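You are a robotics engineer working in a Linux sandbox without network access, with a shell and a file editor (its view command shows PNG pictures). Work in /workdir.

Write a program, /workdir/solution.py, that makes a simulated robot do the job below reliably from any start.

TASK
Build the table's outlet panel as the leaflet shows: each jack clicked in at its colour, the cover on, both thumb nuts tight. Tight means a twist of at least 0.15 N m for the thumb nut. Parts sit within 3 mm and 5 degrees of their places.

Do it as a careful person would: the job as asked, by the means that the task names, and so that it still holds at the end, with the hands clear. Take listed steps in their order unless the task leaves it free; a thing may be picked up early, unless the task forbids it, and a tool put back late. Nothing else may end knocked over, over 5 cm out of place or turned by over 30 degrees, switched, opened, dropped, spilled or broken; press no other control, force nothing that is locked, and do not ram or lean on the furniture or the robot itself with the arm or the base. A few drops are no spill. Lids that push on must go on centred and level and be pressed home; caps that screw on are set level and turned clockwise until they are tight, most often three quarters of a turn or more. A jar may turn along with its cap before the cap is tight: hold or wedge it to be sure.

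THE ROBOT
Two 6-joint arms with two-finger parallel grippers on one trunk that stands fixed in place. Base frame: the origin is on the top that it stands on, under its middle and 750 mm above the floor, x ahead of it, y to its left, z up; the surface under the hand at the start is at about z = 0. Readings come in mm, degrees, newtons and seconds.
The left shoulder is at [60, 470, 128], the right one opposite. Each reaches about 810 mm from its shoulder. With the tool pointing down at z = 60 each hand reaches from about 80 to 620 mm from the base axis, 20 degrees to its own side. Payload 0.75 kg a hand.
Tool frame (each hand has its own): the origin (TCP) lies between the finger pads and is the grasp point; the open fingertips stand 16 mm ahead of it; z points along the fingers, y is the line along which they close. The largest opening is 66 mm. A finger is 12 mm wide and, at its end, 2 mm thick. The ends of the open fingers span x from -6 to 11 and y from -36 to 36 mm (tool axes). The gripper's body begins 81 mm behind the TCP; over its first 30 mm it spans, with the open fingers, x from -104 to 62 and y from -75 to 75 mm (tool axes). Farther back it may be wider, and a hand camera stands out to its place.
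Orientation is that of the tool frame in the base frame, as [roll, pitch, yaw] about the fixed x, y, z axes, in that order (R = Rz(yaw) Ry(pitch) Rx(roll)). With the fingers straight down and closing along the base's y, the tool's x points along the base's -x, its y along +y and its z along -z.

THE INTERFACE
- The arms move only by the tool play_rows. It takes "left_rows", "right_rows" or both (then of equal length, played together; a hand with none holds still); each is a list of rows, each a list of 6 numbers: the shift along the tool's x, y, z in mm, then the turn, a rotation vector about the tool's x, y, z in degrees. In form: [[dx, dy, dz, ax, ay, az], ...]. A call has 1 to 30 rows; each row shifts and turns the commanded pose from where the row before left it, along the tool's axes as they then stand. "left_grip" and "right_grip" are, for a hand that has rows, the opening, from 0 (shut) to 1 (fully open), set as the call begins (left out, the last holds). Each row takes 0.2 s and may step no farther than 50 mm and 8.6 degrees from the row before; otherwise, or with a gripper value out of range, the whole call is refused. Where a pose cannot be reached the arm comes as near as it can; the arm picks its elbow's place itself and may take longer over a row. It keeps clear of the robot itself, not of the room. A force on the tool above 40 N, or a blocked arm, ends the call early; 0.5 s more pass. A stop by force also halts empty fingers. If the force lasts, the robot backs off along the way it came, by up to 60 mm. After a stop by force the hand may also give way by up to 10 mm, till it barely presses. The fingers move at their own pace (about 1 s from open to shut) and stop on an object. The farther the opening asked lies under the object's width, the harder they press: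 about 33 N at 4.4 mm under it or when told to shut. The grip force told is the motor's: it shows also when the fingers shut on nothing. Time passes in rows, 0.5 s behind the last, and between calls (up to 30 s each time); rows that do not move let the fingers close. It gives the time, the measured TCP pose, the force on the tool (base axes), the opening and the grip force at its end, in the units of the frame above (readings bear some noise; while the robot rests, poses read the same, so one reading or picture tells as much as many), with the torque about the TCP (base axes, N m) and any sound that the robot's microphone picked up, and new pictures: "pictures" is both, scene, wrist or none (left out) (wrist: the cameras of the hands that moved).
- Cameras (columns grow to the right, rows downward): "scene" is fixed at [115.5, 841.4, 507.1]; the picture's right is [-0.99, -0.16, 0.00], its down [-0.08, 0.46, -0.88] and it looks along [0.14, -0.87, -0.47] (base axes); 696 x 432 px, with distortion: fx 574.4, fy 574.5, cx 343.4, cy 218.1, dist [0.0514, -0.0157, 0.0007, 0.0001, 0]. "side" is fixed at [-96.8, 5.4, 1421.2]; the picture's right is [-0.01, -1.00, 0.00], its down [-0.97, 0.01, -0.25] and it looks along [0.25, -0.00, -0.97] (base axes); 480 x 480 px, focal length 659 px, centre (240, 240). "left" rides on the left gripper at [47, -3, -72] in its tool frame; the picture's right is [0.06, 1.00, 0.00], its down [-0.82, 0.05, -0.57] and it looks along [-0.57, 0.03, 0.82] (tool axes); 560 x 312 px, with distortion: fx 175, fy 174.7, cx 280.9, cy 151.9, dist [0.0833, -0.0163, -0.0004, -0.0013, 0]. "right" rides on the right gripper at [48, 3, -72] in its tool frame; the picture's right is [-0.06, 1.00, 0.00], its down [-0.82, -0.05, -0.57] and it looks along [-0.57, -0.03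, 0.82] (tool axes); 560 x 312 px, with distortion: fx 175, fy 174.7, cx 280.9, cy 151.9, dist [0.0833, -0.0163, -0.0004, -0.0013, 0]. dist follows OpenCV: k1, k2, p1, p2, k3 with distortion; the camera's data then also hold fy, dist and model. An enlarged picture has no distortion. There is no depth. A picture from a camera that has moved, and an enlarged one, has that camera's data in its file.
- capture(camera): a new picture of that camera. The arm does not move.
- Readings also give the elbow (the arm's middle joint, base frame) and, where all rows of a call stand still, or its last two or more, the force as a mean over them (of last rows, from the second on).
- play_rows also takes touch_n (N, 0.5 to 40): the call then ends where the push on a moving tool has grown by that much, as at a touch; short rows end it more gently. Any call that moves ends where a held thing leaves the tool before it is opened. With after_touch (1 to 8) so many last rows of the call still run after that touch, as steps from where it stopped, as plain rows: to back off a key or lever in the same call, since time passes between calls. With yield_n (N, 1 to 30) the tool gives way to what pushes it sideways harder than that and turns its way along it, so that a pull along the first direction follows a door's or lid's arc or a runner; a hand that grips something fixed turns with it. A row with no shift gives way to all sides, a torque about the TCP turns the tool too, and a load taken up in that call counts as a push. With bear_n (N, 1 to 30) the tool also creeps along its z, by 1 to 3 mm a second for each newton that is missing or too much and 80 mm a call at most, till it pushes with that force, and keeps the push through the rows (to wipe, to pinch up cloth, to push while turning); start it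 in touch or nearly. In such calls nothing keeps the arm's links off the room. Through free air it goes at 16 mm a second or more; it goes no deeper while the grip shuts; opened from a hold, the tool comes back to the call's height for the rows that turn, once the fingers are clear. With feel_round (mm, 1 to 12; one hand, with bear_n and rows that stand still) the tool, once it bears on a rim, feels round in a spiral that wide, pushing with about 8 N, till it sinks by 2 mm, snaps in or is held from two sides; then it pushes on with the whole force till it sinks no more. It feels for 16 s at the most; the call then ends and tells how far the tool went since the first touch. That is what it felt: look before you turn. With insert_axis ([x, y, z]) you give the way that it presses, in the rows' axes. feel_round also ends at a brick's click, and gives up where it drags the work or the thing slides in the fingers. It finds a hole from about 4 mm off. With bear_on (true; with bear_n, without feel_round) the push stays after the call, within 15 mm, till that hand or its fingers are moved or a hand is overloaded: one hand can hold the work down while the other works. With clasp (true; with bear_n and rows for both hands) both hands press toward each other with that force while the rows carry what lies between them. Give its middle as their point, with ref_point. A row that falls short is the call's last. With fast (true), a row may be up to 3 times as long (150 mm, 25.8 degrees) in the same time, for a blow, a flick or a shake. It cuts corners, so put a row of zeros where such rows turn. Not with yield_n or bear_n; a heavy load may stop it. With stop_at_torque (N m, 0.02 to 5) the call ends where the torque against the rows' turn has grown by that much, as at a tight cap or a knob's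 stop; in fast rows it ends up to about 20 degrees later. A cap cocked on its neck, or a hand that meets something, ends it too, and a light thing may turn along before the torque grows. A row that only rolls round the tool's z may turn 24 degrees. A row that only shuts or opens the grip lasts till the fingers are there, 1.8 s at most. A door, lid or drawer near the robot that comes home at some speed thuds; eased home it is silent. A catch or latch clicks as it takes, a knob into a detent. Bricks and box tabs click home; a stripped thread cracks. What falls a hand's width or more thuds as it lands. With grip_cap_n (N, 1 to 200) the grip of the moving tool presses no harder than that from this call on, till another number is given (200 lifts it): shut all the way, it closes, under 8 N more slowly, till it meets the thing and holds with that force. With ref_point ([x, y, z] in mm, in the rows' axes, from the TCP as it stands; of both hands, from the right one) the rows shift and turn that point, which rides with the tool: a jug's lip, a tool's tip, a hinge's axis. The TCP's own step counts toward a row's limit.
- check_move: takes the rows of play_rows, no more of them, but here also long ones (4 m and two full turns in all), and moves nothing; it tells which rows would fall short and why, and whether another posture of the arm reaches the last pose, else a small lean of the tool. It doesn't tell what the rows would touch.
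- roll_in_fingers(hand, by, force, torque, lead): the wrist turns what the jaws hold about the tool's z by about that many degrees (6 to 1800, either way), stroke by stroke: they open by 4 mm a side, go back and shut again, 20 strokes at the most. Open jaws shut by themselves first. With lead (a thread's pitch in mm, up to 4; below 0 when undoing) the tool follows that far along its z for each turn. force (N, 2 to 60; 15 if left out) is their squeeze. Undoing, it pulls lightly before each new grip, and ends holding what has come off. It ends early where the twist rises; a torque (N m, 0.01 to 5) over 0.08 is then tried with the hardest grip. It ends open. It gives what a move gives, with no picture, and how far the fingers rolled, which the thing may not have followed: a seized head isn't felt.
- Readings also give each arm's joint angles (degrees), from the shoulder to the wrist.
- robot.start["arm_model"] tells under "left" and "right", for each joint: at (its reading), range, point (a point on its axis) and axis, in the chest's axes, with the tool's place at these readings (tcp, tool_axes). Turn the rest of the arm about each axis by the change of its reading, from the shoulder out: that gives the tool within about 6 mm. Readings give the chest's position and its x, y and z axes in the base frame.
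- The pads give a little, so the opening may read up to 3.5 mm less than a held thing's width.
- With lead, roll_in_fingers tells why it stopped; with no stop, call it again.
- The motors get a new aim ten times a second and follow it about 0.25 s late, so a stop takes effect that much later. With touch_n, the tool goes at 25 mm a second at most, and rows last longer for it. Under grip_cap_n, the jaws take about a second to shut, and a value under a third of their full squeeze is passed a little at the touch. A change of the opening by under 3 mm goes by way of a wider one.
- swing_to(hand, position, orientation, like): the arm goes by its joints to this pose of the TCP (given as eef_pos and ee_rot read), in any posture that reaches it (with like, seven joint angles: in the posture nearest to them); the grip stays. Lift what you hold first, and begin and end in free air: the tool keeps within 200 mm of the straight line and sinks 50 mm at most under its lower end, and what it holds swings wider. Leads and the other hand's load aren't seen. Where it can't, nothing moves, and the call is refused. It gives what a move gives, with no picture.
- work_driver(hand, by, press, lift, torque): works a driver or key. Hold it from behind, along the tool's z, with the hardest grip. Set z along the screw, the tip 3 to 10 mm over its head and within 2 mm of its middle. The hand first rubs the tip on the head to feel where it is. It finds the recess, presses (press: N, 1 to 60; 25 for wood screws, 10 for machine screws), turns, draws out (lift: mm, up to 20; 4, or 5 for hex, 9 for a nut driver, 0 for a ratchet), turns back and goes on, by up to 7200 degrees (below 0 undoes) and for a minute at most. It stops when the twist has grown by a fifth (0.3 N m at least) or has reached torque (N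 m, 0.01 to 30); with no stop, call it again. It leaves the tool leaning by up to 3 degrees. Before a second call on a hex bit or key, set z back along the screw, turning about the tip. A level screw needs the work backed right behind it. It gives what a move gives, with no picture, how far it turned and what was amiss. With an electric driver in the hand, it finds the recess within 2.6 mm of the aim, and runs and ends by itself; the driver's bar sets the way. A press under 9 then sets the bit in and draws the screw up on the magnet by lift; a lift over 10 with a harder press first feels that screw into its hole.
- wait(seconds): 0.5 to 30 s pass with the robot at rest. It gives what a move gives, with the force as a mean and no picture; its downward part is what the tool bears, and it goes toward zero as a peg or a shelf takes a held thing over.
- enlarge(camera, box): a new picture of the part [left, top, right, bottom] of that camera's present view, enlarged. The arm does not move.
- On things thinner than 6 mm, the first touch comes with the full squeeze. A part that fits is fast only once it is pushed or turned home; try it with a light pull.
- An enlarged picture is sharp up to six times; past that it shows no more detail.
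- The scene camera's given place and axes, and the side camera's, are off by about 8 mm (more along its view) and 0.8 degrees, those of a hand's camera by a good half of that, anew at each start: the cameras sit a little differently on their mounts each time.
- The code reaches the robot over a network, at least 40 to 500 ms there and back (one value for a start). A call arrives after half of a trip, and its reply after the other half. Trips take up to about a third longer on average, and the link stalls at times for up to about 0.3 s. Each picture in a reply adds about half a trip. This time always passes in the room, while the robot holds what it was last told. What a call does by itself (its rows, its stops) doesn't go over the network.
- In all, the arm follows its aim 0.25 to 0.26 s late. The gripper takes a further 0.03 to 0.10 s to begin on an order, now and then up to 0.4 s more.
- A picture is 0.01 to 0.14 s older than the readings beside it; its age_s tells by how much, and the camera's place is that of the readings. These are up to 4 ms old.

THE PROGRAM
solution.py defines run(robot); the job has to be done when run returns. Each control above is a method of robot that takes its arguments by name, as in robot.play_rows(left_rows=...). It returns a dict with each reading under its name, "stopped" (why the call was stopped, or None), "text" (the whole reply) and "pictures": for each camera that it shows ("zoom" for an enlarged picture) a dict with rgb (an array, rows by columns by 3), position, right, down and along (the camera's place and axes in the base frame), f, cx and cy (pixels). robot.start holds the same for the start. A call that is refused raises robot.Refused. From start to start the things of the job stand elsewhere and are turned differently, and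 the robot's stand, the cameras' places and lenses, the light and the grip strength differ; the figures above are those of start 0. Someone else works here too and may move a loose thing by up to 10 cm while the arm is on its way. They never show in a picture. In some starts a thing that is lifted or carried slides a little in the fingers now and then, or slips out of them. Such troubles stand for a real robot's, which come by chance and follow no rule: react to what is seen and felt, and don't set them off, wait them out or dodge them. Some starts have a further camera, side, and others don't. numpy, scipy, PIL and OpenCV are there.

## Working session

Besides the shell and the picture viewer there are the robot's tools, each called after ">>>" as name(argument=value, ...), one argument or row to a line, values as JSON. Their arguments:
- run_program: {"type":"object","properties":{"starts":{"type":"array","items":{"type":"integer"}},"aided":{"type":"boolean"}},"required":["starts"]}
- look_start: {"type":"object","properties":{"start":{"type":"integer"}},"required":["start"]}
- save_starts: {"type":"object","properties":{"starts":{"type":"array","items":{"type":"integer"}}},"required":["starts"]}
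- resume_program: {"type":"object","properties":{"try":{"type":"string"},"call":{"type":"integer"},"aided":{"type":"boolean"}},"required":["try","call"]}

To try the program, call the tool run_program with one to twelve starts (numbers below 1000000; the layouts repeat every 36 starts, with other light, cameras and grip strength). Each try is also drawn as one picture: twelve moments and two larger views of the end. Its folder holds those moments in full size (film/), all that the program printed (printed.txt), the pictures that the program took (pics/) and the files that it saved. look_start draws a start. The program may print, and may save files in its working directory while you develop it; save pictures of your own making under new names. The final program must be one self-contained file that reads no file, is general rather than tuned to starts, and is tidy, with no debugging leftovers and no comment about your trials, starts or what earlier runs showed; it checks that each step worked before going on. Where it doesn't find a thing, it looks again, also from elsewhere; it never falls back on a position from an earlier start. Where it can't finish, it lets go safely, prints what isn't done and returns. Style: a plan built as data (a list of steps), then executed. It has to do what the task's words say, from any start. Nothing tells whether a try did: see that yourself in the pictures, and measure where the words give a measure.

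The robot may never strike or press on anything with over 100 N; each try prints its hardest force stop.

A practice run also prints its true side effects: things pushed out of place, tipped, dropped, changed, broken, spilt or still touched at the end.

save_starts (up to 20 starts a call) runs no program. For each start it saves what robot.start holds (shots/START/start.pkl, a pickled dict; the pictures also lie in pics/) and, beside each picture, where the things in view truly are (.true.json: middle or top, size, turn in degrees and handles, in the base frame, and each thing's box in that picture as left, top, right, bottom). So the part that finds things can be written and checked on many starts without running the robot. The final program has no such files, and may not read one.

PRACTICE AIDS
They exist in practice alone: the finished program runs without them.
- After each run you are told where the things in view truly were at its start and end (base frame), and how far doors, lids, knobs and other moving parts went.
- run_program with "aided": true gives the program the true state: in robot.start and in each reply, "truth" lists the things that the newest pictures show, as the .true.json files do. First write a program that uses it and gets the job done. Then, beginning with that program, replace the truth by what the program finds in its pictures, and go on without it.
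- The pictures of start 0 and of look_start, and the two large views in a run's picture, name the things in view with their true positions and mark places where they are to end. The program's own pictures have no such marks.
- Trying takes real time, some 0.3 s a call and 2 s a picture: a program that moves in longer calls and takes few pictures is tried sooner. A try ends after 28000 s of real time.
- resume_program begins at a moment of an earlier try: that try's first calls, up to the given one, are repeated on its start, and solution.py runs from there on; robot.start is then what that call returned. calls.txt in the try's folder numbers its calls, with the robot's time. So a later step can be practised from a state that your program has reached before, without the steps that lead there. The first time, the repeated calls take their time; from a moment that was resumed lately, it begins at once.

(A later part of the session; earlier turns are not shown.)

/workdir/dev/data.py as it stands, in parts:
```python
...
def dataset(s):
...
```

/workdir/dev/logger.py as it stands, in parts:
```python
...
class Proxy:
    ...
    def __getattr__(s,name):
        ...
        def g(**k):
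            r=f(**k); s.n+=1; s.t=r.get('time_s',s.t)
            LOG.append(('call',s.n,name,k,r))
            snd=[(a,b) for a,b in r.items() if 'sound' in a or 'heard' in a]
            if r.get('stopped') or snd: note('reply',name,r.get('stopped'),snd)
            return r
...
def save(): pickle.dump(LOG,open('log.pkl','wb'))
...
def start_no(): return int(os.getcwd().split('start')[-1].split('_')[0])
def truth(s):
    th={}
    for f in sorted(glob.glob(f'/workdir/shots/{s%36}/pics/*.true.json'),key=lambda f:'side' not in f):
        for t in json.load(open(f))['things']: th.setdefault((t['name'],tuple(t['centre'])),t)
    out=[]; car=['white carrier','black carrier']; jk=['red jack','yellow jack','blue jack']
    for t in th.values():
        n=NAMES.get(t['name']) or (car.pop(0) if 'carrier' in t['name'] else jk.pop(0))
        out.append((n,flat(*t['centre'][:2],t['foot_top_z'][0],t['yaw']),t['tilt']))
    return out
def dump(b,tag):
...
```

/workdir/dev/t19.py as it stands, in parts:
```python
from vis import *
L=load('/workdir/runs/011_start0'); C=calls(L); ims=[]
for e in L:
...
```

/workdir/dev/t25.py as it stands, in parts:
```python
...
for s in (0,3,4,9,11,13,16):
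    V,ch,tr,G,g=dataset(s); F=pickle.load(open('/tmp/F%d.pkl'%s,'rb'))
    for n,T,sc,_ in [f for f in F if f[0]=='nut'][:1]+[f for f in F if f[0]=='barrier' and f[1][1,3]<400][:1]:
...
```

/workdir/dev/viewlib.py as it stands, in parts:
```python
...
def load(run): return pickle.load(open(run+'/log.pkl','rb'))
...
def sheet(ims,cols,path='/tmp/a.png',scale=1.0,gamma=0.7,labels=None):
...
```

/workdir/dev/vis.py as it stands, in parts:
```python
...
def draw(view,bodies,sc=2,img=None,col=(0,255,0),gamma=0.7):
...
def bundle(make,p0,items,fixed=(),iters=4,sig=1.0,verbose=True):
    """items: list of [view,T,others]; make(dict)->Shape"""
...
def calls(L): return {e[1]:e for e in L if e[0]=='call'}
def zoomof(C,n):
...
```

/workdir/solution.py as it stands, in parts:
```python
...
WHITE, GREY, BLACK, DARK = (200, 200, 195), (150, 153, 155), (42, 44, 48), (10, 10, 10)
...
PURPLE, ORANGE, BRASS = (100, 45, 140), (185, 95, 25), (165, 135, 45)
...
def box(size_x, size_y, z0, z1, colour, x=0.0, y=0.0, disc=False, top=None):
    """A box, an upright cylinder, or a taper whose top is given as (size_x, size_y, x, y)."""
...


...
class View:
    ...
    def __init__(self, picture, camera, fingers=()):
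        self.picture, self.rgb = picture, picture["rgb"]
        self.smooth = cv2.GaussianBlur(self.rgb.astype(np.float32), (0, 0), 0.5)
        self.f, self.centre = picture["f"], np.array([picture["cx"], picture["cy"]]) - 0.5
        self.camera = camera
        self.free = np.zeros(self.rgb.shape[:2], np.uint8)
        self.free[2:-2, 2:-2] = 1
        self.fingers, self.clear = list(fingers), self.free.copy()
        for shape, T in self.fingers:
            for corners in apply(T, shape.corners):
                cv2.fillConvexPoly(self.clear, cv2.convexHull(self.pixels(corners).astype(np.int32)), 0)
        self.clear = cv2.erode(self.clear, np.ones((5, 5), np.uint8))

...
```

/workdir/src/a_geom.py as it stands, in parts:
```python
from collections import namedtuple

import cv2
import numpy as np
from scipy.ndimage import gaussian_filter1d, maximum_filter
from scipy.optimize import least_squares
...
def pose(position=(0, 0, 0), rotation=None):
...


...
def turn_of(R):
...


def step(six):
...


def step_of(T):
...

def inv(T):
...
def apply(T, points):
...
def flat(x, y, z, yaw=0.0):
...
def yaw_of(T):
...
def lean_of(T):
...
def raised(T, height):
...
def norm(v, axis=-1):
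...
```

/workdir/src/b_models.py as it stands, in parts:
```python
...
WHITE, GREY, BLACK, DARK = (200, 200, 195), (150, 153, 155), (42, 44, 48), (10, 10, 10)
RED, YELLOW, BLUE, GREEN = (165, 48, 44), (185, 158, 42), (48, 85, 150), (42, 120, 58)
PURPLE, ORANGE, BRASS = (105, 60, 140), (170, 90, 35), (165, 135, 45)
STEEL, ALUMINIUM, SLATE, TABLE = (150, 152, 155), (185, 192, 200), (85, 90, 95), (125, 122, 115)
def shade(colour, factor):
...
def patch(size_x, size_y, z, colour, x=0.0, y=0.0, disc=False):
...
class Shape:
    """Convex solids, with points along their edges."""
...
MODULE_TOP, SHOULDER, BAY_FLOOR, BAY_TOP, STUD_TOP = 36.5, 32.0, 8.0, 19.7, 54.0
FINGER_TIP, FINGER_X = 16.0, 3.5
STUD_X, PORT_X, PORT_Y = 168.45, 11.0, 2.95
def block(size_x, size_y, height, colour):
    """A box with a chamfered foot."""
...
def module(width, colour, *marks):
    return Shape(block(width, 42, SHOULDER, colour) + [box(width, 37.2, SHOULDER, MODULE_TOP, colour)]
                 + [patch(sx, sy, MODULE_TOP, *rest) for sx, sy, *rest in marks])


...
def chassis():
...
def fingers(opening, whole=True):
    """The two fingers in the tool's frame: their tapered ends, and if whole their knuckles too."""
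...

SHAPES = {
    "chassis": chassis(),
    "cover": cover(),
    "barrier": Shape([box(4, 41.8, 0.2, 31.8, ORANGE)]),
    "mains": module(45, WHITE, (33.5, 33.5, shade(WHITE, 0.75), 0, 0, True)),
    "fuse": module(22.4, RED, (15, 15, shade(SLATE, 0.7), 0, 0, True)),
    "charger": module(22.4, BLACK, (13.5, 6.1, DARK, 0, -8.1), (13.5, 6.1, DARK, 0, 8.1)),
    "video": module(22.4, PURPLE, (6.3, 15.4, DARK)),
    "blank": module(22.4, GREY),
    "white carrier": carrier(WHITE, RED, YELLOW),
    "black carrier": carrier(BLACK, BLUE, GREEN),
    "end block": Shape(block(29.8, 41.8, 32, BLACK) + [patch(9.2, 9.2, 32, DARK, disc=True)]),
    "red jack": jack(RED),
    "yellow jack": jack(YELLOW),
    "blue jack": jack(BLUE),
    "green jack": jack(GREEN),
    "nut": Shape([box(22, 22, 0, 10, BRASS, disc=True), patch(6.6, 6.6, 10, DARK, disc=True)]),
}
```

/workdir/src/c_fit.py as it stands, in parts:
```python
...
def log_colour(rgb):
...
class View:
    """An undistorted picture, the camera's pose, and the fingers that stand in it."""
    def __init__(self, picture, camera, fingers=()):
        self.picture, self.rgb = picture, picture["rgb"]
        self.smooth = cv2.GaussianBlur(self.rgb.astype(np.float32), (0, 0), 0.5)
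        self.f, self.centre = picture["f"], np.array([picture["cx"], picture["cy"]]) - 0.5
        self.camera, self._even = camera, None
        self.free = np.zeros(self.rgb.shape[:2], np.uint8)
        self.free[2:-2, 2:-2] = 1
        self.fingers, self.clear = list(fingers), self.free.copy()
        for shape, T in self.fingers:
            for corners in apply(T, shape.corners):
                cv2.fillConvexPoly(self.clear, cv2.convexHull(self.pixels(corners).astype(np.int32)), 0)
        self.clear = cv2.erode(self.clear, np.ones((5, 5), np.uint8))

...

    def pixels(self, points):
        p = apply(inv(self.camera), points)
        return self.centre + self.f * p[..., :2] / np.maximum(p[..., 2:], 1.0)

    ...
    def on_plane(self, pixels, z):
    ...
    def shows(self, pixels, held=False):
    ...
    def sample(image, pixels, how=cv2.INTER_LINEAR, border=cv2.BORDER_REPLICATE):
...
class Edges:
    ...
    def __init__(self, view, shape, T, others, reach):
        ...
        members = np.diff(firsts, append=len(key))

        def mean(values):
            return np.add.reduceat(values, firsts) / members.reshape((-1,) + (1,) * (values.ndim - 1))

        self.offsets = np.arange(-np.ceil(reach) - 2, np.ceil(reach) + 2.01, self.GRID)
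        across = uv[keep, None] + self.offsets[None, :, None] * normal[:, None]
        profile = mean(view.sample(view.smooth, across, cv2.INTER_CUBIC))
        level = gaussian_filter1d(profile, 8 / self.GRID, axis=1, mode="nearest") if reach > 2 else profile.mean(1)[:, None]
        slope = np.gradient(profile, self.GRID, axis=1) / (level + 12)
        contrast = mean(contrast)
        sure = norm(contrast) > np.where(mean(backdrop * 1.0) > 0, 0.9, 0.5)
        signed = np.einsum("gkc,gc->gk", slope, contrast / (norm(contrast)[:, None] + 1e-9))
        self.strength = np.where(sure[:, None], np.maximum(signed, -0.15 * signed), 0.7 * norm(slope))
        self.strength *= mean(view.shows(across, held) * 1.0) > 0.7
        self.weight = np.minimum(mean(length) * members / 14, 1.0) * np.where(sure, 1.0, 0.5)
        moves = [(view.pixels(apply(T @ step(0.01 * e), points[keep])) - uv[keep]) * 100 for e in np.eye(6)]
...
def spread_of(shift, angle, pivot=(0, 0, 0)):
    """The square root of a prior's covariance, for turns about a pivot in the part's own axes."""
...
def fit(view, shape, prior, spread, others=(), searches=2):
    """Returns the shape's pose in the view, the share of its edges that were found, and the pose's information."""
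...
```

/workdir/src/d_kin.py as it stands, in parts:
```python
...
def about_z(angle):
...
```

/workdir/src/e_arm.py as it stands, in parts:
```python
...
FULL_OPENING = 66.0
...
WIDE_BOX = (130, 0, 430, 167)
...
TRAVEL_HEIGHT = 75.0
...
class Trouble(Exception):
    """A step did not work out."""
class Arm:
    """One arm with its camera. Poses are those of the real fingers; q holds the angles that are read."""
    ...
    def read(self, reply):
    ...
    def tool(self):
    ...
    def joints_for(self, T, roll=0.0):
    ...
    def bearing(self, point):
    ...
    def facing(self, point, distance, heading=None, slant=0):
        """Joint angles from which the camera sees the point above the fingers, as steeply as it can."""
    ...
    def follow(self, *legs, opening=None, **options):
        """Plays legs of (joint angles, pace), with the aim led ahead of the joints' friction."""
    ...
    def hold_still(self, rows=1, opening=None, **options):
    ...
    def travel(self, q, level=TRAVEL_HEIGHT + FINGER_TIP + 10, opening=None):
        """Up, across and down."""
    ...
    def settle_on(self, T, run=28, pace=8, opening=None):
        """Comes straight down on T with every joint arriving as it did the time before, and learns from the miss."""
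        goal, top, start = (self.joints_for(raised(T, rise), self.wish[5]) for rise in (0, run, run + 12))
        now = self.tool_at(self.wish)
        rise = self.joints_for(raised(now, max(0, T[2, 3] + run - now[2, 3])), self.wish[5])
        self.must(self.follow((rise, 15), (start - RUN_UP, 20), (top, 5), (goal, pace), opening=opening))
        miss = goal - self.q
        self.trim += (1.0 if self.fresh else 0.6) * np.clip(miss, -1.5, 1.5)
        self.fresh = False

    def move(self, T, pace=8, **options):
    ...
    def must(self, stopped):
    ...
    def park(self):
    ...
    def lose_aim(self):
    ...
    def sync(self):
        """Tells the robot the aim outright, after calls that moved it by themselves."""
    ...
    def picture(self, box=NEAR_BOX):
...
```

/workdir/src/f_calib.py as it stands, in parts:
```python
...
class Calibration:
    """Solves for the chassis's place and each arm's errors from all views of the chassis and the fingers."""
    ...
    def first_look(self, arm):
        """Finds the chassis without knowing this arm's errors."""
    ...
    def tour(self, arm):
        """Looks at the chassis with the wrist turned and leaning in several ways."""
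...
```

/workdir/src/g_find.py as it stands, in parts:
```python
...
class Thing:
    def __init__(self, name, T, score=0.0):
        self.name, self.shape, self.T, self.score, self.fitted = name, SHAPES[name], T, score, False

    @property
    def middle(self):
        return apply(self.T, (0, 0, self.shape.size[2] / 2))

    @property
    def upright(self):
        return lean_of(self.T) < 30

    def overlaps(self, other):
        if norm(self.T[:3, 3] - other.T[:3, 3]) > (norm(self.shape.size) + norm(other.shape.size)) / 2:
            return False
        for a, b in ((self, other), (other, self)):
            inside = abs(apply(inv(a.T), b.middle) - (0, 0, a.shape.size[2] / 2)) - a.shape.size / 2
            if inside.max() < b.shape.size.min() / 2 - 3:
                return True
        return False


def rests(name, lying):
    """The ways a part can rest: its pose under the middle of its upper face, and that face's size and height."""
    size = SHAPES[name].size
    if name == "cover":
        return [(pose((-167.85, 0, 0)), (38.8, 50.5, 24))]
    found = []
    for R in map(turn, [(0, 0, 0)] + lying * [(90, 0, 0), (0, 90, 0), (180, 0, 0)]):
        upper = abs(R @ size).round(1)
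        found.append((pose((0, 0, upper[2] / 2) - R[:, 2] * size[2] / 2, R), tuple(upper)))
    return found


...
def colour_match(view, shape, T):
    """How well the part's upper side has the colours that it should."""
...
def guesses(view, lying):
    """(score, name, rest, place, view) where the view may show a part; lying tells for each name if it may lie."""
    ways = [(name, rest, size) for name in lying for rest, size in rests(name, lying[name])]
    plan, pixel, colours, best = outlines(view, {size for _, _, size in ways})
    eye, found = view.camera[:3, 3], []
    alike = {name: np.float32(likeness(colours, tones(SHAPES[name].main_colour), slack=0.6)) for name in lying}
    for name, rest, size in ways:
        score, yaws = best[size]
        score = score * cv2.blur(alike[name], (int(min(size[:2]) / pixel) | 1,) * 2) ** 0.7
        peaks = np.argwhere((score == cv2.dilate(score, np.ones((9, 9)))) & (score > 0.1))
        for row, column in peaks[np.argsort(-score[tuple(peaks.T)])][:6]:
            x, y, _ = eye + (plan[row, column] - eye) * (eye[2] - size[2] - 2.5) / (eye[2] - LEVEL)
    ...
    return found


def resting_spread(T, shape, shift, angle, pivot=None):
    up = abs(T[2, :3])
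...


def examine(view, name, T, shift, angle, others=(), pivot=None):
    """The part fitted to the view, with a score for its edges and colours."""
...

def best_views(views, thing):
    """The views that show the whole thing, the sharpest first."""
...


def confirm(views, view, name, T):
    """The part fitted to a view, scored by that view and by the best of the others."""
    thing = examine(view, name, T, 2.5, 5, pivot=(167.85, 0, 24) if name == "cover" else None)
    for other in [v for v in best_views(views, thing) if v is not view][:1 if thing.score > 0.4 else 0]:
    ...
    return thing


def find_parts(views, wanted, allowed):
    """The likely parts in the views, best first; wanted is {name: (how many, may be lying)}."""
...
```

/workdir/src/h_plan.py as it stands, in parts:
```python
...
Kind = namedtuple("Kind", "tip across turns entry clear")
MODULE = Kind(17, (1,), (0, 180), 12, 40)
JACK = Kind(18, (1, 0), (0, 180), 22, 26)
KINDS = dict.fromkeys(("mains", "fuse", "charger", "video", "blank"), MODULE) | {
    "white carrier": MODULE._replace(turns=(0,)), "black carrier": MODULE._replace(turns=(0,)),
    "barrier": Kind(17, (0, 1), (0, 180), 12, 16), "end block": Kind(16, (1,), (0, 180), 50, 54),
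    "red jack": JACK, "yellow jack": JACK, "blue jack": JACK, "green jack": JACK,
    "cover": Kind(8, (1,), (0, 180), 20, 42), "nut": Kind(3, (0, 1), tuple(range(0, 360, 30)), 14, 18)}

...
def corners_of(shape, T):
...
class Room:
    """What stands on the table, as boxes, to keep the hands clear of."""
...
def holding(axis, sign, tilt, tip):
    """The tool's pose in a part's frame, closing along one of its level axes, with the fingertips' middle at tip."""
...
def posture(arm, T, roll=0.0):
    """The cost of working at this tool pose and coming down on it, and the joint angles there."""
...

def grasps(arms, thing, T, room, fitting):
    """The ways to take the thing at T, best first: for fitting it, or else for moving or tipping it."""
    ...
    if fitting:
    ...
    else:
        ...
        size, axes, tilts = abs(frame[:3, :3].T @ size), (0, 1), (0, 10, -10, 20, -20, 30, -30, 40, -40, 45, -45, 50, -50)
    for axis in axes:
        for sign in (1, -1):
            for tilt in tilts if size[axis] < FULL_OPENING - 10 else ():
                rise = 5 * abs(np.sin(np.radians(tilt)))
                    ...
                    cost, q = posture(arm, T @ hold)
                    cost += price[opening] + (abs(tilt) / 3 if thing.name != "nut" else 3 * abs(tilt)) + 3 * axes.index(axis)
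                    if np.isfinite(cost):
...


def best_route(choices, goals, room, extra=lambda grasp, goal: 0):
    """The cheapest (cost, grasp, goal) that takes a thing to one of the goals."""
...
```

View /tmp/a.png

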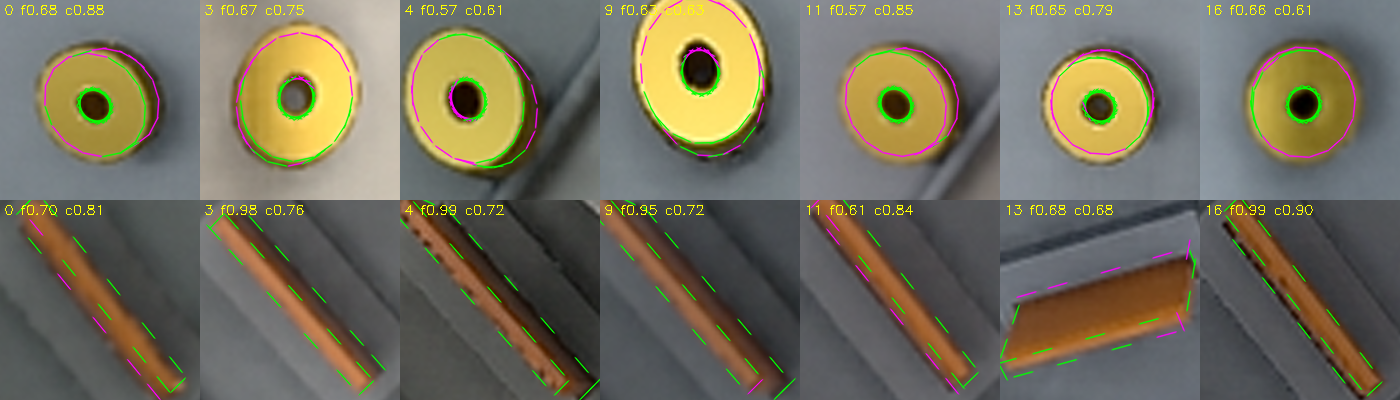

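```bash
cd /workdir/dev; cat > t27.py <<'E'
from data import *
items=[]
mk=lambda p:Shape([box(p['D'],p['D'],0.01,p['H']-1,shade(BRASS,.8),disc=True),box(p['d'],p['d'],p['H']-1,p['H'],BRASS,disc=True),patch(p['h'],p['h'],p['H'],DARK,disc=True)])
mk=lambda p:Shape([box(p['D'],p['D'],0.01,p['H'],BRASS,disc=True),patch(p['h'],p['h'],p['H'],DARK,disc=True)])
p0=dict(D=24.2,H=10,h=6.4)
for s in (0,3,4,9,11,13,16):
    V,ch,tr,G,g=dataset(s); F=pickle.load(open('/tmp/F%d.pkl'%s,'rb'))
    for n,T,sc,_ in [f for f in F if f[0]=='nut' and f[2]>.45][:2]:
        t=Thing(n,T)
        for v in best_views(V,t):
            eye=v.camera[:3,3]; top=apply(T,(0,0,10)); top=eye+(top-eye)*(eye[2]-15)/(eye[2]-top[2])
            T1,f,_=fit(v,mk(p0),flat(*top[:2],5),spread_of((2,2,.1),.05)); items.append([v,T1,[],np.diag([.01,.01,1e2,1e3,1e3,1e3])])
p=bundle(mk,p0,items,sig=2,iters=5); print(len(items),np.mean([fit(v,mk(p),T,spread_of(1,.3),searches=0)[1] for v,T,*_ in items]))
L=load('/workdir/runs/011_start0'); C=calls(L); ims=[]
for e in L:
    if e[0]=='fit' and e[1] in (62,64,66,84) and e[2]=='barrier':
        v=View(zoomof(C,e[1]),e[3],[(fingers(o),T) for o,T in e[8]]); T=e[5][0]
        im=cv2.resize((255*(v.rgb/255)**.6).astype(np.uint8),None,fx=2.5,fy=2.5,interpolation=cv2.INTER_CUBIC);u=(v.pixels(apply(T,(0,0,20)))*2.5).astype(int)
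        ims.append(np.pad(im,((220,220),(170,170),(0,0)))[u[1]:u[1]+440,u[0]:u[0]+340])
sheet(ims,4,gamma=1)
E
OMP_NUM_THREADS=1 python3 t27.py
```

```text
rms 0.34 D=24.17(0.10) H=11.78(0.30) h=7.08(0.08)
31 0.924710931207295
```

View /tmp/a.png

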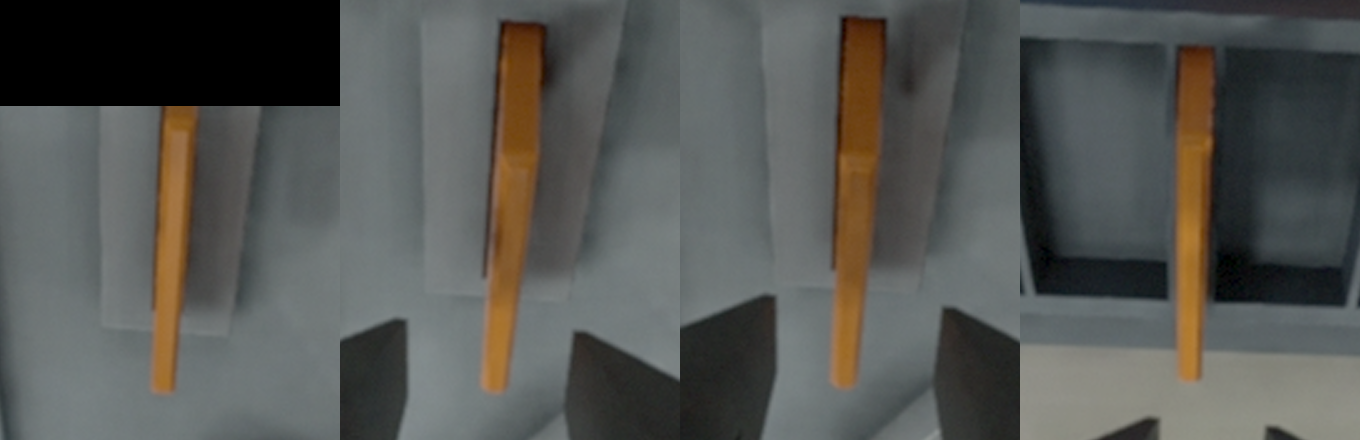

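```bash
cd /workdir/dev; cat > t28.py <<'E'
from data import *
def mk(p):
    c=p['c']; t=p['t']
    return Shape([box(t,41.8,0,32-c,ORANGE),box(t,41.8,32-c,32,ORANGE,top=(t-2*c,41.8-2*c,0,0)),box(p['hx'],p['hy'],0,p['hz'],(120,122,124))])
p0=dict(c=.8,t=4,hx=22,hy=58,hz=10)
items=[]
for s in (0,3,4,9,11,13,16):
    V,ch,tr,G,g=dataset(s)
    t=[Thing(n,T) for n,T,_ in tr if n=='barrier'][0]
    for v in best_views(V,t):
        T1,f,_=fit(v,mk(p0),t.T,spread_of((4,4,.1),(.05,.05,2)),searches=3); items.append([v,T1,[],np.diag([.01,.01,1e2,1e3,1e3,.01])])
L=load('/workdir/runs/011_start0'); C=calls(L); up=pose((0,0,4))
for e in L:
    if e[0]=='fit' and e[1] in (62,64,66) and e[2]=='barrier':
        v=View(zoomof(C,e[1]),up@e[3],[(fingers(o),up@T) for o,T in e[8]]); T=e[5][0]
        T1,f,_=fit(v,mk(p0),flat(*T[:2,3],5,yaw_of(T)),spread_of((3,3,.5),(.05,.05,1)),searches=3); items.append([v,T1,[],np.diag([.01,.01,1,1e3,1e3,.01])])
for k in range(2):
    p=bundle(mk,p0,items,sig=3,iters=5); p0=p
ims=[]
for v,T,*_ in items[-7:]:
    u=(v.pixels(apply(T,(0,0,15)))*2.5).astype(int); ims.append(np.pad(draw(v,[(mk(p),T)],sc=2.5,gamma=.6),((200,200),(100,100),(0,0)))[u[1]:u[1]+400,u[0]:u[0]+200])
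print(np.mean([fit(v,mk(p),T,spread_of(1,.3),searches=0)[1] for v,T,*_ in items]))
sheet(ims,7,gamma=1)
E
OMP_NUM_THREADS=1 python3 t28.py
```

```text
rms 0.44 c=0.84(0.04) t=3.99(0.05) hx=22.96(0.08) hy=56.52(0.25) hz=9.18(0.13)
rms 0.45 c=0.84(0.04) t=3.96(0.04) hx=23.14(0.08) hy=53.17(0.21) hz=9.04(0.12)
0.8034444139472596
```

View /tmp/a.png

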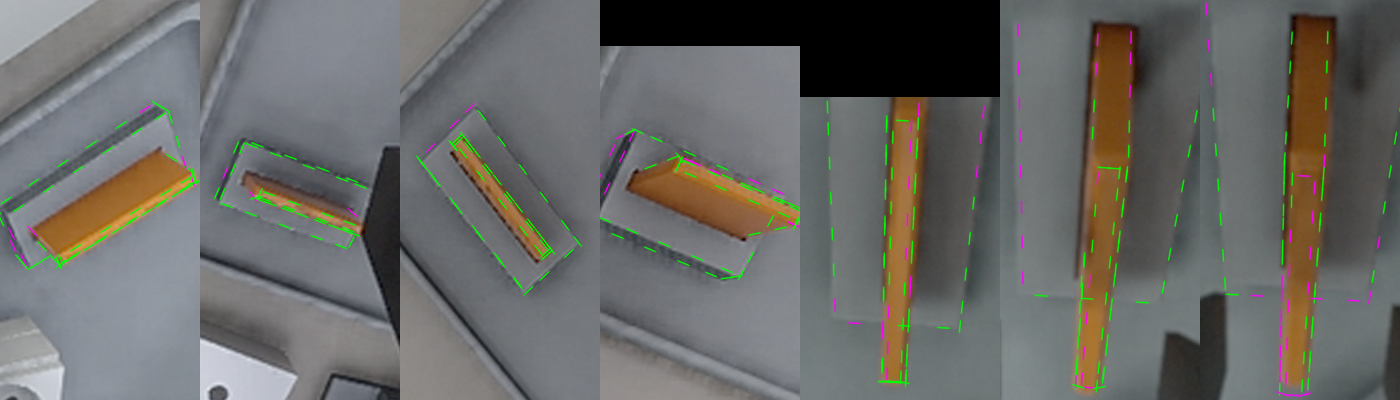

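```bash
cd /workdir && python3 - <<'E'
s=open('/workdir/src/b_models.py').read()
s=s.replace('''    "barrier": Shape([box(4, 41.8, 0.2, 31.8, ORANGE)]),''','''    "barrier": Shape([box(4, 41.8, 0.4, 9.5, ORANGE), box(4, 41.8, 9.5, 31.2, ORANGE),
                      box(4, 41.8, 31.2, 32, ORANGE, top=(2.4, 40.2, 0, 0))]),''')
s=s.replace('box(22, 22, 0, 10, BRASS, disc=True), patch(6.6, 6.6, 10, DARK, disc=True)','box(24.1, 24.1, 0, 11, BRASS, disc=True), patch(7, 7, 11, (30, 25, 15), disc=True)')
s=s.replace('(165, 135, 45)','(185, 150, 55)')
s=s.replace('''(13.5, 6.1, DARK, 0, -8.1), (13.5, 6.1, DARK, 0, 8.1)),''','''*[(13.5, 6.1, DARK, 0, y) for y in (-8.1, 8.1)],
                      *[(10.5, 2.2, GREY, 0, y) for y in (-8.1, 8.1)]),''')
s=s.replace("[patch(sx, sy, MODULE_TOP, *rest) for sx, sy, *rest in marks])","[patch(sx, sy, MODULE_TOP + 0.01 * k, *rest) for k, (sx, sy, *rest) in enumerate(marks)])")
s=s.replace('''

SHAPES = {''','''

HOLDER = Shape([box(23, 54, 0, 9.45, TABLE)])
SHAPES = {''')
open('/workdir/src/b_models.py','w').write(s)
s=open('/workdir/src/g_find.py').read()
s=s.replace('''        upper = abs(R @ size).round(1)
''','''        upper = abs(R @ size).round(1) - (0, 2.4 * (size[2] > 36 and R[2, 2] > 0.5), 0)
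''')
s=s.replace("np.ones((9, 9))","np.ones((7, 7))").replace("])][:6]:","])][:8]:")
a=s.index("def resting_spread"); b=s.index("def best_views")
s=s[:a]+'''def examine(view, name, T, shift, angle, others=(), searches=2):
    """A resting part fitted to the view, with a score for its edges and colours."""
    shape, up = SHAPES[name], abs(T[2, :3])
    pivot, lean = np.array([0, 0, shape.size[2] / 2]), 0.5
    if name == "cover":
        pivot[0] = np.clip(apply(inv(T), view.on_plane(view.centre, 24))[0], -STUD_X, STUD_X)
    if name == "barrier" and up[2] > 0.9:
        others, lean = list(others) + [(HOLDER, T)], 1.5
    spread = spread_of(shift + (min(shift, 2.5) - shift) * up, lean + (angle - lean) * up, pivot)
    T, found, _ = fit(view, shape, T, spread, others, searches)
    return Thing(name, T, found * colour_match(view, shape, T) ** 0.5)


'''+s[b:]
s=s.replace('''examine(view, name, T, 2.5, 5, pivot=(167.85, 0, 24) if name == "cover" else None)''','''examine(view, name, T, 3, 5)''')
open('/workdir/src/g_find.py','w').write(s)

s=open('/workdir/src/e_arm.py').read()
s=s.replace('''        miss = goal - self.q
        self.trim += (1.0 if self.fresh else 0.6) * np.clip(miss, -1.5, 1.5)
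        self.fresh = False
''','''        if self.tool[2, 3] - T[2, 3] < 7:
            self.trim += (1.0 if self.fresh else 0.6) * np.clip(goal - self.q, -1.5, 1.5)
            self.fresh = False
''')
open('/workdir/src/e_arm.py','w').write(s)

s=open('/workdir/src/h_plan.py').read()
s=s.replace('''JACK = Kind(18, (1, 0), (0, 180), 22, 26)''','''JACK = Kind(19, (1, 0), (0, 180), 17, 19)''').replace('''Kind(16, (1,), (0, 180), 50, 54)''','''Kind(16, (1,), (0, 180), 46, 48)''').replace('''Kind(8, (1,), (0, 180), 20, 42)''','''Kind(8, (1,), (0, 180), 22, 36)''').replace("14, 18)}","0, 2)}")
s=s.replace("def grasps(arms, thing, T, room, fitting):","def grasps(arms, thing, T, room, fitting):")
s=s.replace('''    for axis in axes:
        for sign in (1, -1):
''','''    for axis in axes:
        for sign in (1, -1) if thing.name != "nut" else np.arange(-1, 1, 1 / 3) if axis else ():
''').replace("3 * axes.index(axis)","3 * axes.index(axis) * (thing.name != 'nut')")
open('/workdir/src/h_plan.py','w').write(s)
E
cat > src/i_look.py <<'E'
# ---------------------------------------------------------------- keeping track of the table

# The spots that the cameras look at, as rings round a shoulder: (radius, bearings outward from straight ahead).
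SURVEYS = (((170, (80, 30, -20, -80)), (300, (-83, -48, -13, 22)), (430, (17, -8, -33, -58, -80)), (560, (-66, -43, -20, 3))),
           ((140, (110, 55, -50, -105)), (240, (-100, -65, -30, 5, 45)), (365, (28, 0, -24, -46, -69, -92)),
            (495, (-88, -70, -50, -31, -10, 12))))


class Bench:
    """The arms, and what is known of the things on the table."""

    def __init__(self, robot):
        self.robot = robot
        self.arms = [Arm(robot, hand) for hand in ("left", "right")]
        self.calibration = Calibration(self.arms)
        self.things, self.chassis, self.busy, self.views = [], None, None, []

    def use(self, arm):
        """Sends the other arm out of the way."""
        if self.busy is not arm:
            self.arms[arm is self.arms[0]].park()
        self.busy = arm

    def calibrate(self):
        for arm in self.arms[::-1]:
            self.use(arm)
            arm.sync()
            self.calibration.first_look(arm)
            self.calibration.tour(arm)
        self.chassis = Thing("chassis", self.calibration.chassis)

    def room(self, without=None):
        return Room([t for t in self.things if t is not without], self.chassis.T, self.arms)

    def around(self, view, *without):
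        """The things that may hide others in this view."""
        near = [t for t in self.things + [self.chassis] if t not in without]
        return [(t.shape, t.T) for t in near if t.shape.size[0] > 100 or
                np.all(abs(view.pixels(t.middle) - view.centre) < view.centre + 100)]

    def look_at(self, point, distance, arm=None, heading=None, slant=0, box=WIDE_BOX):
        if arm is None:
            arm = min(self.arms, key=lambda a: a.bearing(point)[1] - 60 * (a is self.busy))
        q = arm.facing(np.asarray(point, float), distance, heading, slant)
        if q is None:
            return None
        self.use(arm)
        arm.travel(q, opening=FULL_OPENING)
        return arm.picture(box)

    def survey(self, rings):
        views = []
        for arm in sorted(self.arms, key=lambda a: a is not self.busy):
            outward = np.sign(arm.kin.shoulder[1])
            spots = [arm.kin.shoulder[:2] + r * about_z(outward * a)[:2, 0] for r, bearings in rings for a in bearings]
            views += [self.look_at((x, y, 20), 340, arm) for x, y in spots if y < 475]
        views = [view for view in views if view]
        self.views += views
        return views

    def may_be(self, thing):
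        """Tells whether a loose thing could be there."""
        near = min(arm.bearing(thing.middle)[1] for arm in self.arms)
        return 95 < near < 680 and thing.middle[0] > -60 and not any(thing.overlaps(t) for t in self.things + [self.chassis])

    def accept(self, views, wanted):
        """Adds the wanted things that the views show, with a closer look at the doubtful; returns what is still wanted."""
        wanted = dict(wanted)
        for thing in find_parts(views, wanted, self.may_be):
            if thing.name not in wanted or not self.may_be(thing):
                continue
            count, may_lie = wanted[thing.name]
            first = thing.score
            if thing.score < 0.74 or not thing.upright:
                view = self.look_at(thing.middle, 200) if thing.name != "cover" else None
                closer = find_parts([view], {thing.name: (1, may_lie)}, thing.overlaps) if view else []
                thing = closer[0] if closer else Thing(thing.name, thing.T, thing.score * (view is None))
            note("cand", thing.name, thing.middle, "%.2f %.2f" % (first, thing.score), thing.upright)
            if thing.score > 0.62:
                self.things.append(thing)
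                wanted[thing.name] = (count - 1, may_lie)
                wanted = {name: want for name, want in wanted.items() if want[0]}
        return wanted

    def find_all(self, names):
        wanted = {name: (names.count(name), "jack" in name) for name in SHAPES if name in names}
        for rings in SURVEYS:
            wanted = wanted and self.accept(self.survey(rings), wanted)
        return wanted

    def relocate(self, view, thing, shift, angle):
        """Corrects a resting thing's pose from a view; tells whether the view showed it there."""
        seen = examine(view, thing.name, thing.T, shift, angle, self.around(view, thing), 3 if shift > 2 else 2)
        note("reloc", thing.name, "%.2f" % seen.score, step_of(inv(thing.T) @ seen.T))
        if seen.score > 0.45:
            thing.T = seen.T
        return seen.score > 0.45

    def clutter(self, points):
        """How strong the edges are that the survey showed at these points on the table."""
        rough = []
        for view in self.views:
            uv = view.pixels(points)
            if view.shows(uv).all():
                rough.append(np.percentile(view.sample(view.roughness, uv), 90))
        return min(rough, default=0.05)
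E
python3 - <<'E'
s=open('/workdir/src/c_fit.py').read()
a=s.index("    @property\n    def even"); b=s.index("    def pixels")
s=s[:a]+'''    @cached_property
    def even(self):
        """The picture with its light made like that of the table's colour."""
        some = self.smooth[self.clear > 0][::37]
        plain = some[np.ptp(log_colour(some), axis=1) < 0.35].mean(1)
        return self.smooth * np.mean(TABLE) / (np.percentile(plain, 65) if len(plain) > 100 else 100)

    @cached_property
    def roughness(self):
        grey = cv2.GaussianBlur(log_colour(self.smooth).mean(2), (0, 0), 0.8)
        return np.hypot(*np.gradient(grey))

'''+s[b:]
s=s.replace("self.camera, self._even = camera, None","self.camera = camera")
open('/workdir/src/c_fit.py','w').write(s)
s=open('/workdir/src/a_geom.py').read()
s=s.replace("from collections import namedtuple\n","from collections import namedtuple\nfrom functools import cached_property\n").replace("gaussian_filter1d, maximum_filter","gaussian_filter1d")
open('/workdir/src/a_geom.py','w').write(s)
s=open('/workdir/src/b_models.py').read()
import re
body=s[s.index('SHAPES = {'):]
items=re.split(r'\n(?=    ")',body[len('SHAPES = {'):].rstrip().rstrip('}').rstrip())[1:]
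d={i.split('"')[1]:i for i in items}
order=['chassis','cover','mains','white carrier','black carrier','fuse','video','end block','charger','barrier','nut','red jack','yellow jack','blue jack','green jack','blank']
s=s[:s.index('SHAPES = {')]+'SHAPES = {\n'+'\n'.join(d[k] for k in order)+'\n}\n'
open('/workdir/src/b_models.py','w').write(s)
E
git mv 2>/dev/null; mv src/i_work.py src/j_work.py
cat > src/j_work.py <<'E'
# ---------------------------------------------------------------- handling the parts

def in_part(spread, hold):
    """A spread given in the tool's axes, about the fingertips, as one in the held part's axes."""
    R, tip = hold[:3, :3], apply(hold, (FINGER_X, 0, FINGER_TIP - 4))
    turns = R * np.array(spread[3:])
    return np.block([[R * np.array(spread[:3]), np.cross(tip, np.radians(turns).T).T], [np.zeros((3, 3)), turns]])


class Fitter(Bench):
    """Takes parts up and fits them. hold is the tool's pose in the held part's frame."""

    def pick(self, thing, grasp):
        arm, top = grasp.arm, corners_of(thing.shape, thing.T)[:, 2].max()
        if thing.name == "cover":
            end = min((apply(thing.T, (x, 0, 24)) for x in (-150, 150)), key=lambda p: arm.bearing(p)[1])
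            self.relocate(self.look_at(end, 190, arm), thing, 4, 1)
        self.use(arm)
        over = top + 6 - apply(thing.T @ grasp.hold, (FINGER_X, 0, FINGER_TIP))[2]
        arm.travel(arm.joints_for(raised(thing.T @ grasp.hold, over + 45)), opening=min(grasp.opening + 20, FULL_OPENING))
        if not self.relocate(arm.picture(WIDE_BOX), thing, *((4, 3) if thing.name != "cover" else (1, 0.5))):
            raise Trouble(f"the {thing.name} is not where it was")
        for attempt in range(4):
            arm.settle_on(raised(thing.T @ grasp.hold, over + 2), 20, opening=grasp.opening)
            if not self.relocate(arm.picture(), thing, *((1.5, 1) if thing.name != "cover" else (0.5, 0.3))):
                raise Trouble(f"the {thing.name} is not where it was")
            miss = inv(raised(thing.T @ grasp.hold, over + 2)) @ arm.tool
            note("over", step_of(miss))
            if norm(miss[:2, 3]) < (1.5 if thing.name != "nut" else 0.8) and norm(turn_of(miss[:3, :3])) < 2:
                break
        arm.must(arm.move(thing.T @ grasp.hold, 5))
        before = arm.tool
        arm.hold_still(1, opening=0)
        arm.hold_still(2)
        note("shut", arm.opening, grasp.width, step_of(inv(thing.T @ grasp.hold) @ before), step_of(inv(before) @ arm.tool))
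        if abs(arm.opening + 1 - grasp.width) > 3.5:
            raise Trouble(f"the fingers did not close on the {thing.name}")
        self.gripped = self.hold = grasp.hold @ step(step_of(inv(thing.T @ grasp.hold) @ before) * (1, 0, 1, 0, 1, 0))
        arm.must(arm.follow((arm.joints_for(raised(arm.tool, 15), arm.q[5]), 4), (arm.joints_for(raised(arm.tool, 50), arm.q[5]), 15)))

    def carry(self, arm, thing, T):
        depth = self.hold[2, 3] if thing.upright else 30
        arm.travel(arm.joints_for(T @ self.hold), TRAVEL_HEIGHT + depth + 5)

    def feel_hold(self, arm, view, thing):
        """Finds how the thing sits in the fingers: as it was gripped, unless the view clearly says otherwise."""
        prior, others = arm.tool @ inv(self.gripped), self.around(view, thing)
        T, found, _ = fit(view, thing.shape, prior, in_part((0.5, 0.25, 0.6, 0.4, 0.4, 0.3), self.gripped), others, 0)
        if found < 0.8:
            slid, better, _ = fit(view, thing.shape, prior, in_part((3, 0.4, 3, 0.6, 5, 0.6), self.gripped), others, 3)
            note("  wide", "%.2f %.2f" % (found, better), step_of(inv(self.gripped) @ inv(slid) @ arm.tool))
            if better > max(found + 0.15, 0.5):
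                T, found, self.gripped = slid, better, inv(slid) @ arm.tool
        if found < 0.4:
            raise Trouble(f"the {thing.name} is not seen in the fingers")
        self.hold, thing.T = inv(T) @ arm.tool, T
        note("  hold", "%.2f" % found, step_of(inv(self.gripped) @ self.hold))

    def sight(self, arm, thing, base):
        """Measures, in one picture, the held thing and the base that it goes into."""
        view = arm.picture()
        self.feel_hold(arm, view, thing)
        spread = spread_of(1.2, 0.3, apply(inv(self.chassis.T), arm.tool[:3, 3]))
        T, found, _ = fit(view, self.chassis.shape, self.chassis.T, spread, self.around(view, self.chassis))
        note("  chassis", "%.2f" % found, step_of(inv(self.chassis.T) @ T))
        if found < 0.4:
            raise Trouble("the chassis is not where it was")
        self.shift_panel(T)
        if base is not self.chassis:
            spread = spread_of((0.6, 0.6, 0.2), (0.2, 0.2, 0.7))
            T, found, _ = fit(view, base.shape, base.T, spread, self.around(view, base), searches=1)
            note("  base", "%.2f" % found, step_of(inv(base.T) @ T))
            base.T = T if found > 0.4 else base.T

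    def shift_panel(self, T):
        """Takes a new pose of the chassis for all that is fitted to it."""
        change = T @ inv(self.chassis.T)
        for thing in self.things:
            thing.T = change @ thing.T if thing.fitted else thing.T
        self.chassis.T = T

    def miss(self, arm, thing, goal):
        """How far the held thing's foot is at most from lying over its goal, and how high it is."""
        off = inv(goal) @ arm.tool @ inv(self.hold)
        corners = np.array([(x, y, 0) for x in (-0.5, 0.5) for y in (-0.5, 0.5)]) * thing.shape.size * (thing.name != "nut")
        note("  miss", step_of(off))
        return abs(apply(off, corners) - corners)[:, :2].max(), off[2, 3]

    def lower_into(self, arm, thing, base, seat):
        """Brings the held thing down into its seat, given in the base's frame."""
        kind = KINDS[thing.name]
        self.shift_panel(self.calibration.chassis)
        self.carry(arm, thing, raised(base.T @ seat, kind.clear + 40))
        arm.settle_on(raised(base.T @ seat @ self.hold, kind.clear + 8), 20)
        self.sight(arm, thing, base)
        for attempt in range(8):
            arm.settle_on(raised(base.T @ seat @ self.hold, kind.entry + 5), max(20, kind.clear - kind.entry))
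            self.sight(arm, thing, base)
            off, height = self.miss(arm, thing, base.T @ seat)
            note("near", thing.name, off, height)
            if off > 0.7 + 0.25 * attempt:
                continue
            stopped = arm.move(raised(base.T @ seat @ self.hold, -2), 3)
            off, height = self.miss(arm, thing, base.T @ seat)
            note("down", thing.name, off, height, arm.reply[arm.hand + "_force"], stopped)
            if height < 4:
                return
            self.sight(arm, thing, base)
        raise Trouble(f"the {thing.name} does not go in")

    def let_go(self, arm, thing, width):
        thing.T = arm.tool @ inv(self.hold)
        arm.follow((arm.q, 5))
        arm.hold_still(3, opening=width + 8)
        arm.follow((arm.joints_for(raised(arm.tool, 25), arm.q[5]), 6), (arm.joints_for(raised(arm.tool, 50), arm.q[5]), 15))

    def set_down(self, arm, thing, T, width):
        self.carry(arm, thing, raised(T, 50))
        arm.settle_on(raised(T @ self.hold, 14), 20)
        self.feel_hold(arm, arm.picture(), thing)
        arm.must(arm.move(raised(T @ self.hold, -4), 3))
        self.let_go(arm, thing, width)
        thing.T = flat(*thing.T[:2, 3], 0, yaw_of(thing.T))

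    def spots(self, thing):
        """Clear places on the table, those first that both arms reach well."""
        room = self.room(thing)
        ring = np.array([(r * np.cos(a), r * np.sin(a), 4) for r in (0, 15) for a in np.arange(0, 6, 1.0)])
        disc = np.array([(x, y, 2) for x in range(-32, 33, 3) for y in range(-32, 33, 3) if np.hypot(x, y) < 33])
        spots = []
        for x in range(110, 500, 20):
            for y in range(-200, 201, 20):
                gap = min(room.gap(ring + (x, y, 0) + (0, 0, 12)), room.leaflet - x - 30)
                if gap > 25 and room.gap(ring + (x, y, 0)) > 9:
                    spots.append((max(arm.bearing((x, y))[1] for arm in self.arms) - 2 * min(gap, 34) + max(0, 170 - np.hypot(x, y)), x, y))
        for _, x, y in sorted(spots):
            if self.clutter(disc + (x, y, 0)) < 0.03:
                yield x, y

    def route(self, thing, goals):
        room = self.room(thing)
        direct = best_route(grasps(self.arms, thing, thing.T, room, True), goals, room) if thing.upright else (np.inf, None, None)
        if direct[0] < 45:
            return direct[1:] + (True,)
        best, choices = direct + (True,), grasps(self.arms, thing, thing.T, room, thing.name == "nut")
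        for _, (x, y) in zip(range(6), self.spots(thing)):
            for yaw in range(0, 360, 30):
                stop = flat(x, y, 0, yaw)
                cost, grasp, _ = best_route(choices, [stop], room)
                if cost + 15 < best[0]:
                    cost += 15 + best_route(grasps(self.arms, thing, stop, room, True), goals, room)[0]
                    best = (cost, grasp, stop, False) if cost < best[0] else best
            if np.isfinite(best[0]) and best[0] < 70:
                break
        if best[1] is None:
            raise Trouble(f"there is no way to take the {thing.name}")
        return best[1:]

    def fetch(self, thing, base, seat):
        """Takes the thing up in the way that suits its seat; returns the grasp and the seat as turned."""
        for hop in range(4):
            self.shift_panel(self.calibration.chassis)
            grasp, goal, last = self.route(thing, [base.T @ seat @ flat(0, 0, 0, a) for a in KINDS[thing.name].turns])
            note("ROUTE", thing.name, grasp.arm.hand, round(lean_of(grasp.hold) - 180), grasp.width, round(grasp.cost), last, goal[:2, 3])
            self.pick(thing, grasp)
            if last:
                return grasp, inv(base.T) @ goal
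            self.set_down(grasp.arm, thing, goal, grasp.width)
        raise Trouble(f"the {thing.name} could not be brought within reach")

    def insert(self, thing, base, seat):
        grasp, seat = self.fetch(thing, base, seat)
        self.lower_into(grasp.arm, thing, base, seat)
        self.let_go(grasp.arm, thing, grasp.width)
        thing.T, thing.fitted = base.T @ seat, True
        self.relocate(grasp.arm.picture(), thing, 2.5, 2)
        note("SEATED", thing.name, step_of(inv(base.T @ seat) @ thing.T))
        return grasp
E
cat > dev/e8.py <<'E'
PARTS=['barrier','mains','mains','fuse','charger','video','blank','white carrier','black carrier','red jack','yellow jack','blue jack','green jack','end block','end block','cover','nut','nut']
XS=[0,-124.4,-76.9,-40.65,-15.65,15.65,135.65,51.9,99.4,-1,1,-1,1,STUD_X,-STUD_X,0,STUD_X,-STUD_X]
def rel(b,arm,T): return step_of(inv(T)@arm.tool@pose((FINGER_X,0,FINGER_TIP)))[:3]
def press(b,t,base,x):
    top=base.T@flat(x*PORT_X,PORT_Y,36.5); best=None
    for arm in b.arms:
        for sign in(1,-1):
            for tilt in range(-30,31,5):
                h=holding(1,sign,tilt,np.zeros(3)); c=min((apply(h,(FINGER_X+e,0,FINGER_TIP)) for e in(-5,5)),key=lambda p:p[2])
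                h=pose(-c*(0.7 if tilt else 0,0,1))@h; cost=posture(arm,top@h)[0]+abs(tilt)/3+5*(arm is not b.busy)
                if best is None or cost<best[0]: best=(cost,arm,h,tilt)
    _,arm,h,tilt=best; b.use(arm); note('press',arm.hand,tilt)
    arm.travel(arm.joints_for(raised(top@h,40)),opening=10.6)
    for k in range(2): arm.settle_on(raised(top@h,16),20)
    arm.picture(); note('at',rel(b,arm,top))
    for d in(6,2,-2,-6,-10,-14):
        s=arm.move(raised(top@h,d),3); note('push',d,rel(b,arm,top),arm.reply[arm.hand+'_force'],s,arm.reply['text'][-0:][:0])
        if s: break
    arm.move(raised(top@h,35),5); b.relocate(arm.picture(),t,2.5,2); note('JACK',step_of(inv(top)@t.T))
def screw(b,t,x):
    grasp,seat=b.fetch(t,b.chassis,flat(x,0,STUD_TOP)); arm=grasp.arm
    b.lower_into(arm,t,b.chassis,seat); top=b.chassis.T@seat
    z=lambda:step_of(inv(top)@arm.tool@inv(b.hold))
    note('nut on',z())
    for k in range(5):
        r=arm.read(b.robot.roll_in_fingers(hand=arm.hand,by=360 if k==0 else 1440,force=15,torque=0.3,lead=1.0)); note('roll',z(),r['text'][:260].replace('\n',' '),[(a,c) for a,c in r.items() if 'left' not in a and 'right' not in a and a not in('text','pictures') and 'chest' not in a])
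        arm.picture()
        if r['stopped']: break
    arm.lose_aim(); arm.move(raised(arm.tool,40),5); arm.picture(); t.T=top; t.fitted=True
def run(robot):
    robot=Proxy(robot); t0=time.time(); s=start_no()
    b=Fitter(robot)
    try:
        b.calibrate(); print('missing',b.find_all(PARTS)); dump(b,'cal')
    except Exception: print(traceback.format_exc()[-500:]); save(); return
    for i in {0:range(13),13:range(9),3:[7,8,9,10,11,12],4:[13,14,15,16,17],16:[15,16,17],11:[7,9,10]}[s]:
        n,x=PARTS[i],XS[i]
        try:
            t=[t for t in b.things if t.name==n and not t.fitted][0]
            if 'jack' in n:
                base=[t for t in b.things if t.name==PARTS[7+(i>10)]][0]
                b.insert(t,base,flat(x*PORT_X,PORT_Y,36.5-17)); press(b,t,base,x)
            elif n=='nut': screw(b,t,x)
            else: b.insert(t,b.chassis,flat(x,0,BAY_TOP if n=='cover' else BAY_FLOOR))
            dump(b,i)
        except Exception:
            print(i,traceback.format_exc()[-200:]); note('FAIL',traceback.format_exc()[-900:])
            if b.busy.opening<52 and b.busy.reply[b.busy.hand+'_grasp_force']>10: break
    print('t',robot.t,round(time.time()-t0),round(time.process_time()))
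    save()
E
python3 - <<'E'
s=open('/workdir/dev/logger.py').read()
s=s.replace("snd=[(a,b) for a,b in r.items() if 'sound' in a or 'heard' in a]","snd=[(a,b) for a,b in r.items() if 'sound' in a or 'heard' in a or 'micro' in a]+[l for l in r.get('text','').split('\\n') if 'click' in l or 'thud' in l or 'crack' in l]")
open('/workdir/dev/logger.py','w').write(s)
E
cd dev; cat > t29.py <<'E'
from data import *
import time
note=lambda *a:None
class R: start=pickle.load(open('/workdir/shots/0/start.pkl','rb'))
V,ch,tr,G,g=dataset(0); b=Fitter(R); b.views=V; b.chassis=Thing('chassis',ch); b.things=[Thing(n,T) for n,T,_ in tr]+[Thing('nut',flat(424,-269,5))]
disc = np.array([(x, y, 2) for x in range(-32, 33, 3) for y in range(-32, 33, 3) if np.hypot(x, y) < 33])
for y in range(-300,301,50): print(y,' '.join('%.3f'%b.clutter(disc+(x,y,0)) for x in range(110,520,40)))
t0=time.time(); print(list(zip(range(8),b.spots(b.things[3]))),time.time()-t0)
for t,x,z in ((b.things[-1],STUD_X,54),(b.things[-1],-STUD_X,54),([t for t in b.things if t.name=='cover'][0],0,20)):
    t0=time.time(); g,goal,last=b.route(t,[ch@flat(x,0,z,a) for a in KINDS[t.name].turns]); print(t.name,g.arm.hand,g.cost,lean_of(g.hold),goal[:3,3],last,time.time()-t0)
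E
sed -i 's/^for f in sorted(glob.glob/note=lambda *a:None\nfor f in sorted(glob.glob/' vis.py; OMP_NUM_THREADS=1 python3 t29.py
```

```text
-300 0.010 0.008 0.094 0.050 0.050 0.050 0.020 0.004 0.015 0.050 0.050
-250 0.011 0.008 0.006 0.050 0.050 0.107 0.080 0.089 0.121 0.050 0.076
-200 0.007 0.010 0.013 0.030 0.074 0.116 0.082 0.128 0.166 0.050 0.012
-150 0.009 0.007 0.006 0.043 0.140 0.146 0.111 0.139 0.153 0.030 0.011
-100 0.005 0.006 0.004 0.006 0.064 0.050 0.138 0.191 0.147 0.042 0.005
-50 0.006 0.008 0.011 0.004 0.053 0.165 0.138 0.163 0.126 0.041 0.007
0 0.009 0.011 0.011 0.006 0.048 0.074 0.151 0.266 0.234 0.029 0.050
50 0.008 0.009 0.007 0.005 0.056 0.086 0.169 0.149 0.137 0.046 0.088
100 0.070 0.146 0.044 0.005 0.055 0.050 0.130 0.167 0.130 0.022 0.023
150 0.019 0.086 0.044 0.007 0.016 0.130 0.077 0.149 0.190 0.025 0.005
200 0.009 0.112 0.118 0.033 0.073 0.136 0.088 0.071 0.080 0.050 0.081
250 0.004 0.009 0.042 0.111 0.088 0.071 0.052 0.123 0.116 0.050 0.077
300 0.007 0.004 0.010 0.158 0.050 0.050 0.012 0.085 0.077 0.050 0.050
[(0, (170, 0)), (1, (190, 0)), (2, (210, 0)), (3, (150, 0)), (4, (230, 0)), (5, (170, -20)), (6, (170, 20)), (7, (190, -20))] 0.21821093559265137
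nut right 3.3333333333333335 180.0 [ 409.71 -184.42   54.  ] True 1.6139423847198486
nut right 3.3333333333333335 180.0 [170.   0.   0.] False 20.71623706817627
cover right 7.053137694735346 169.99999999999997 [409.76 -15.97  20.  ] True 0.5629177093505859
```

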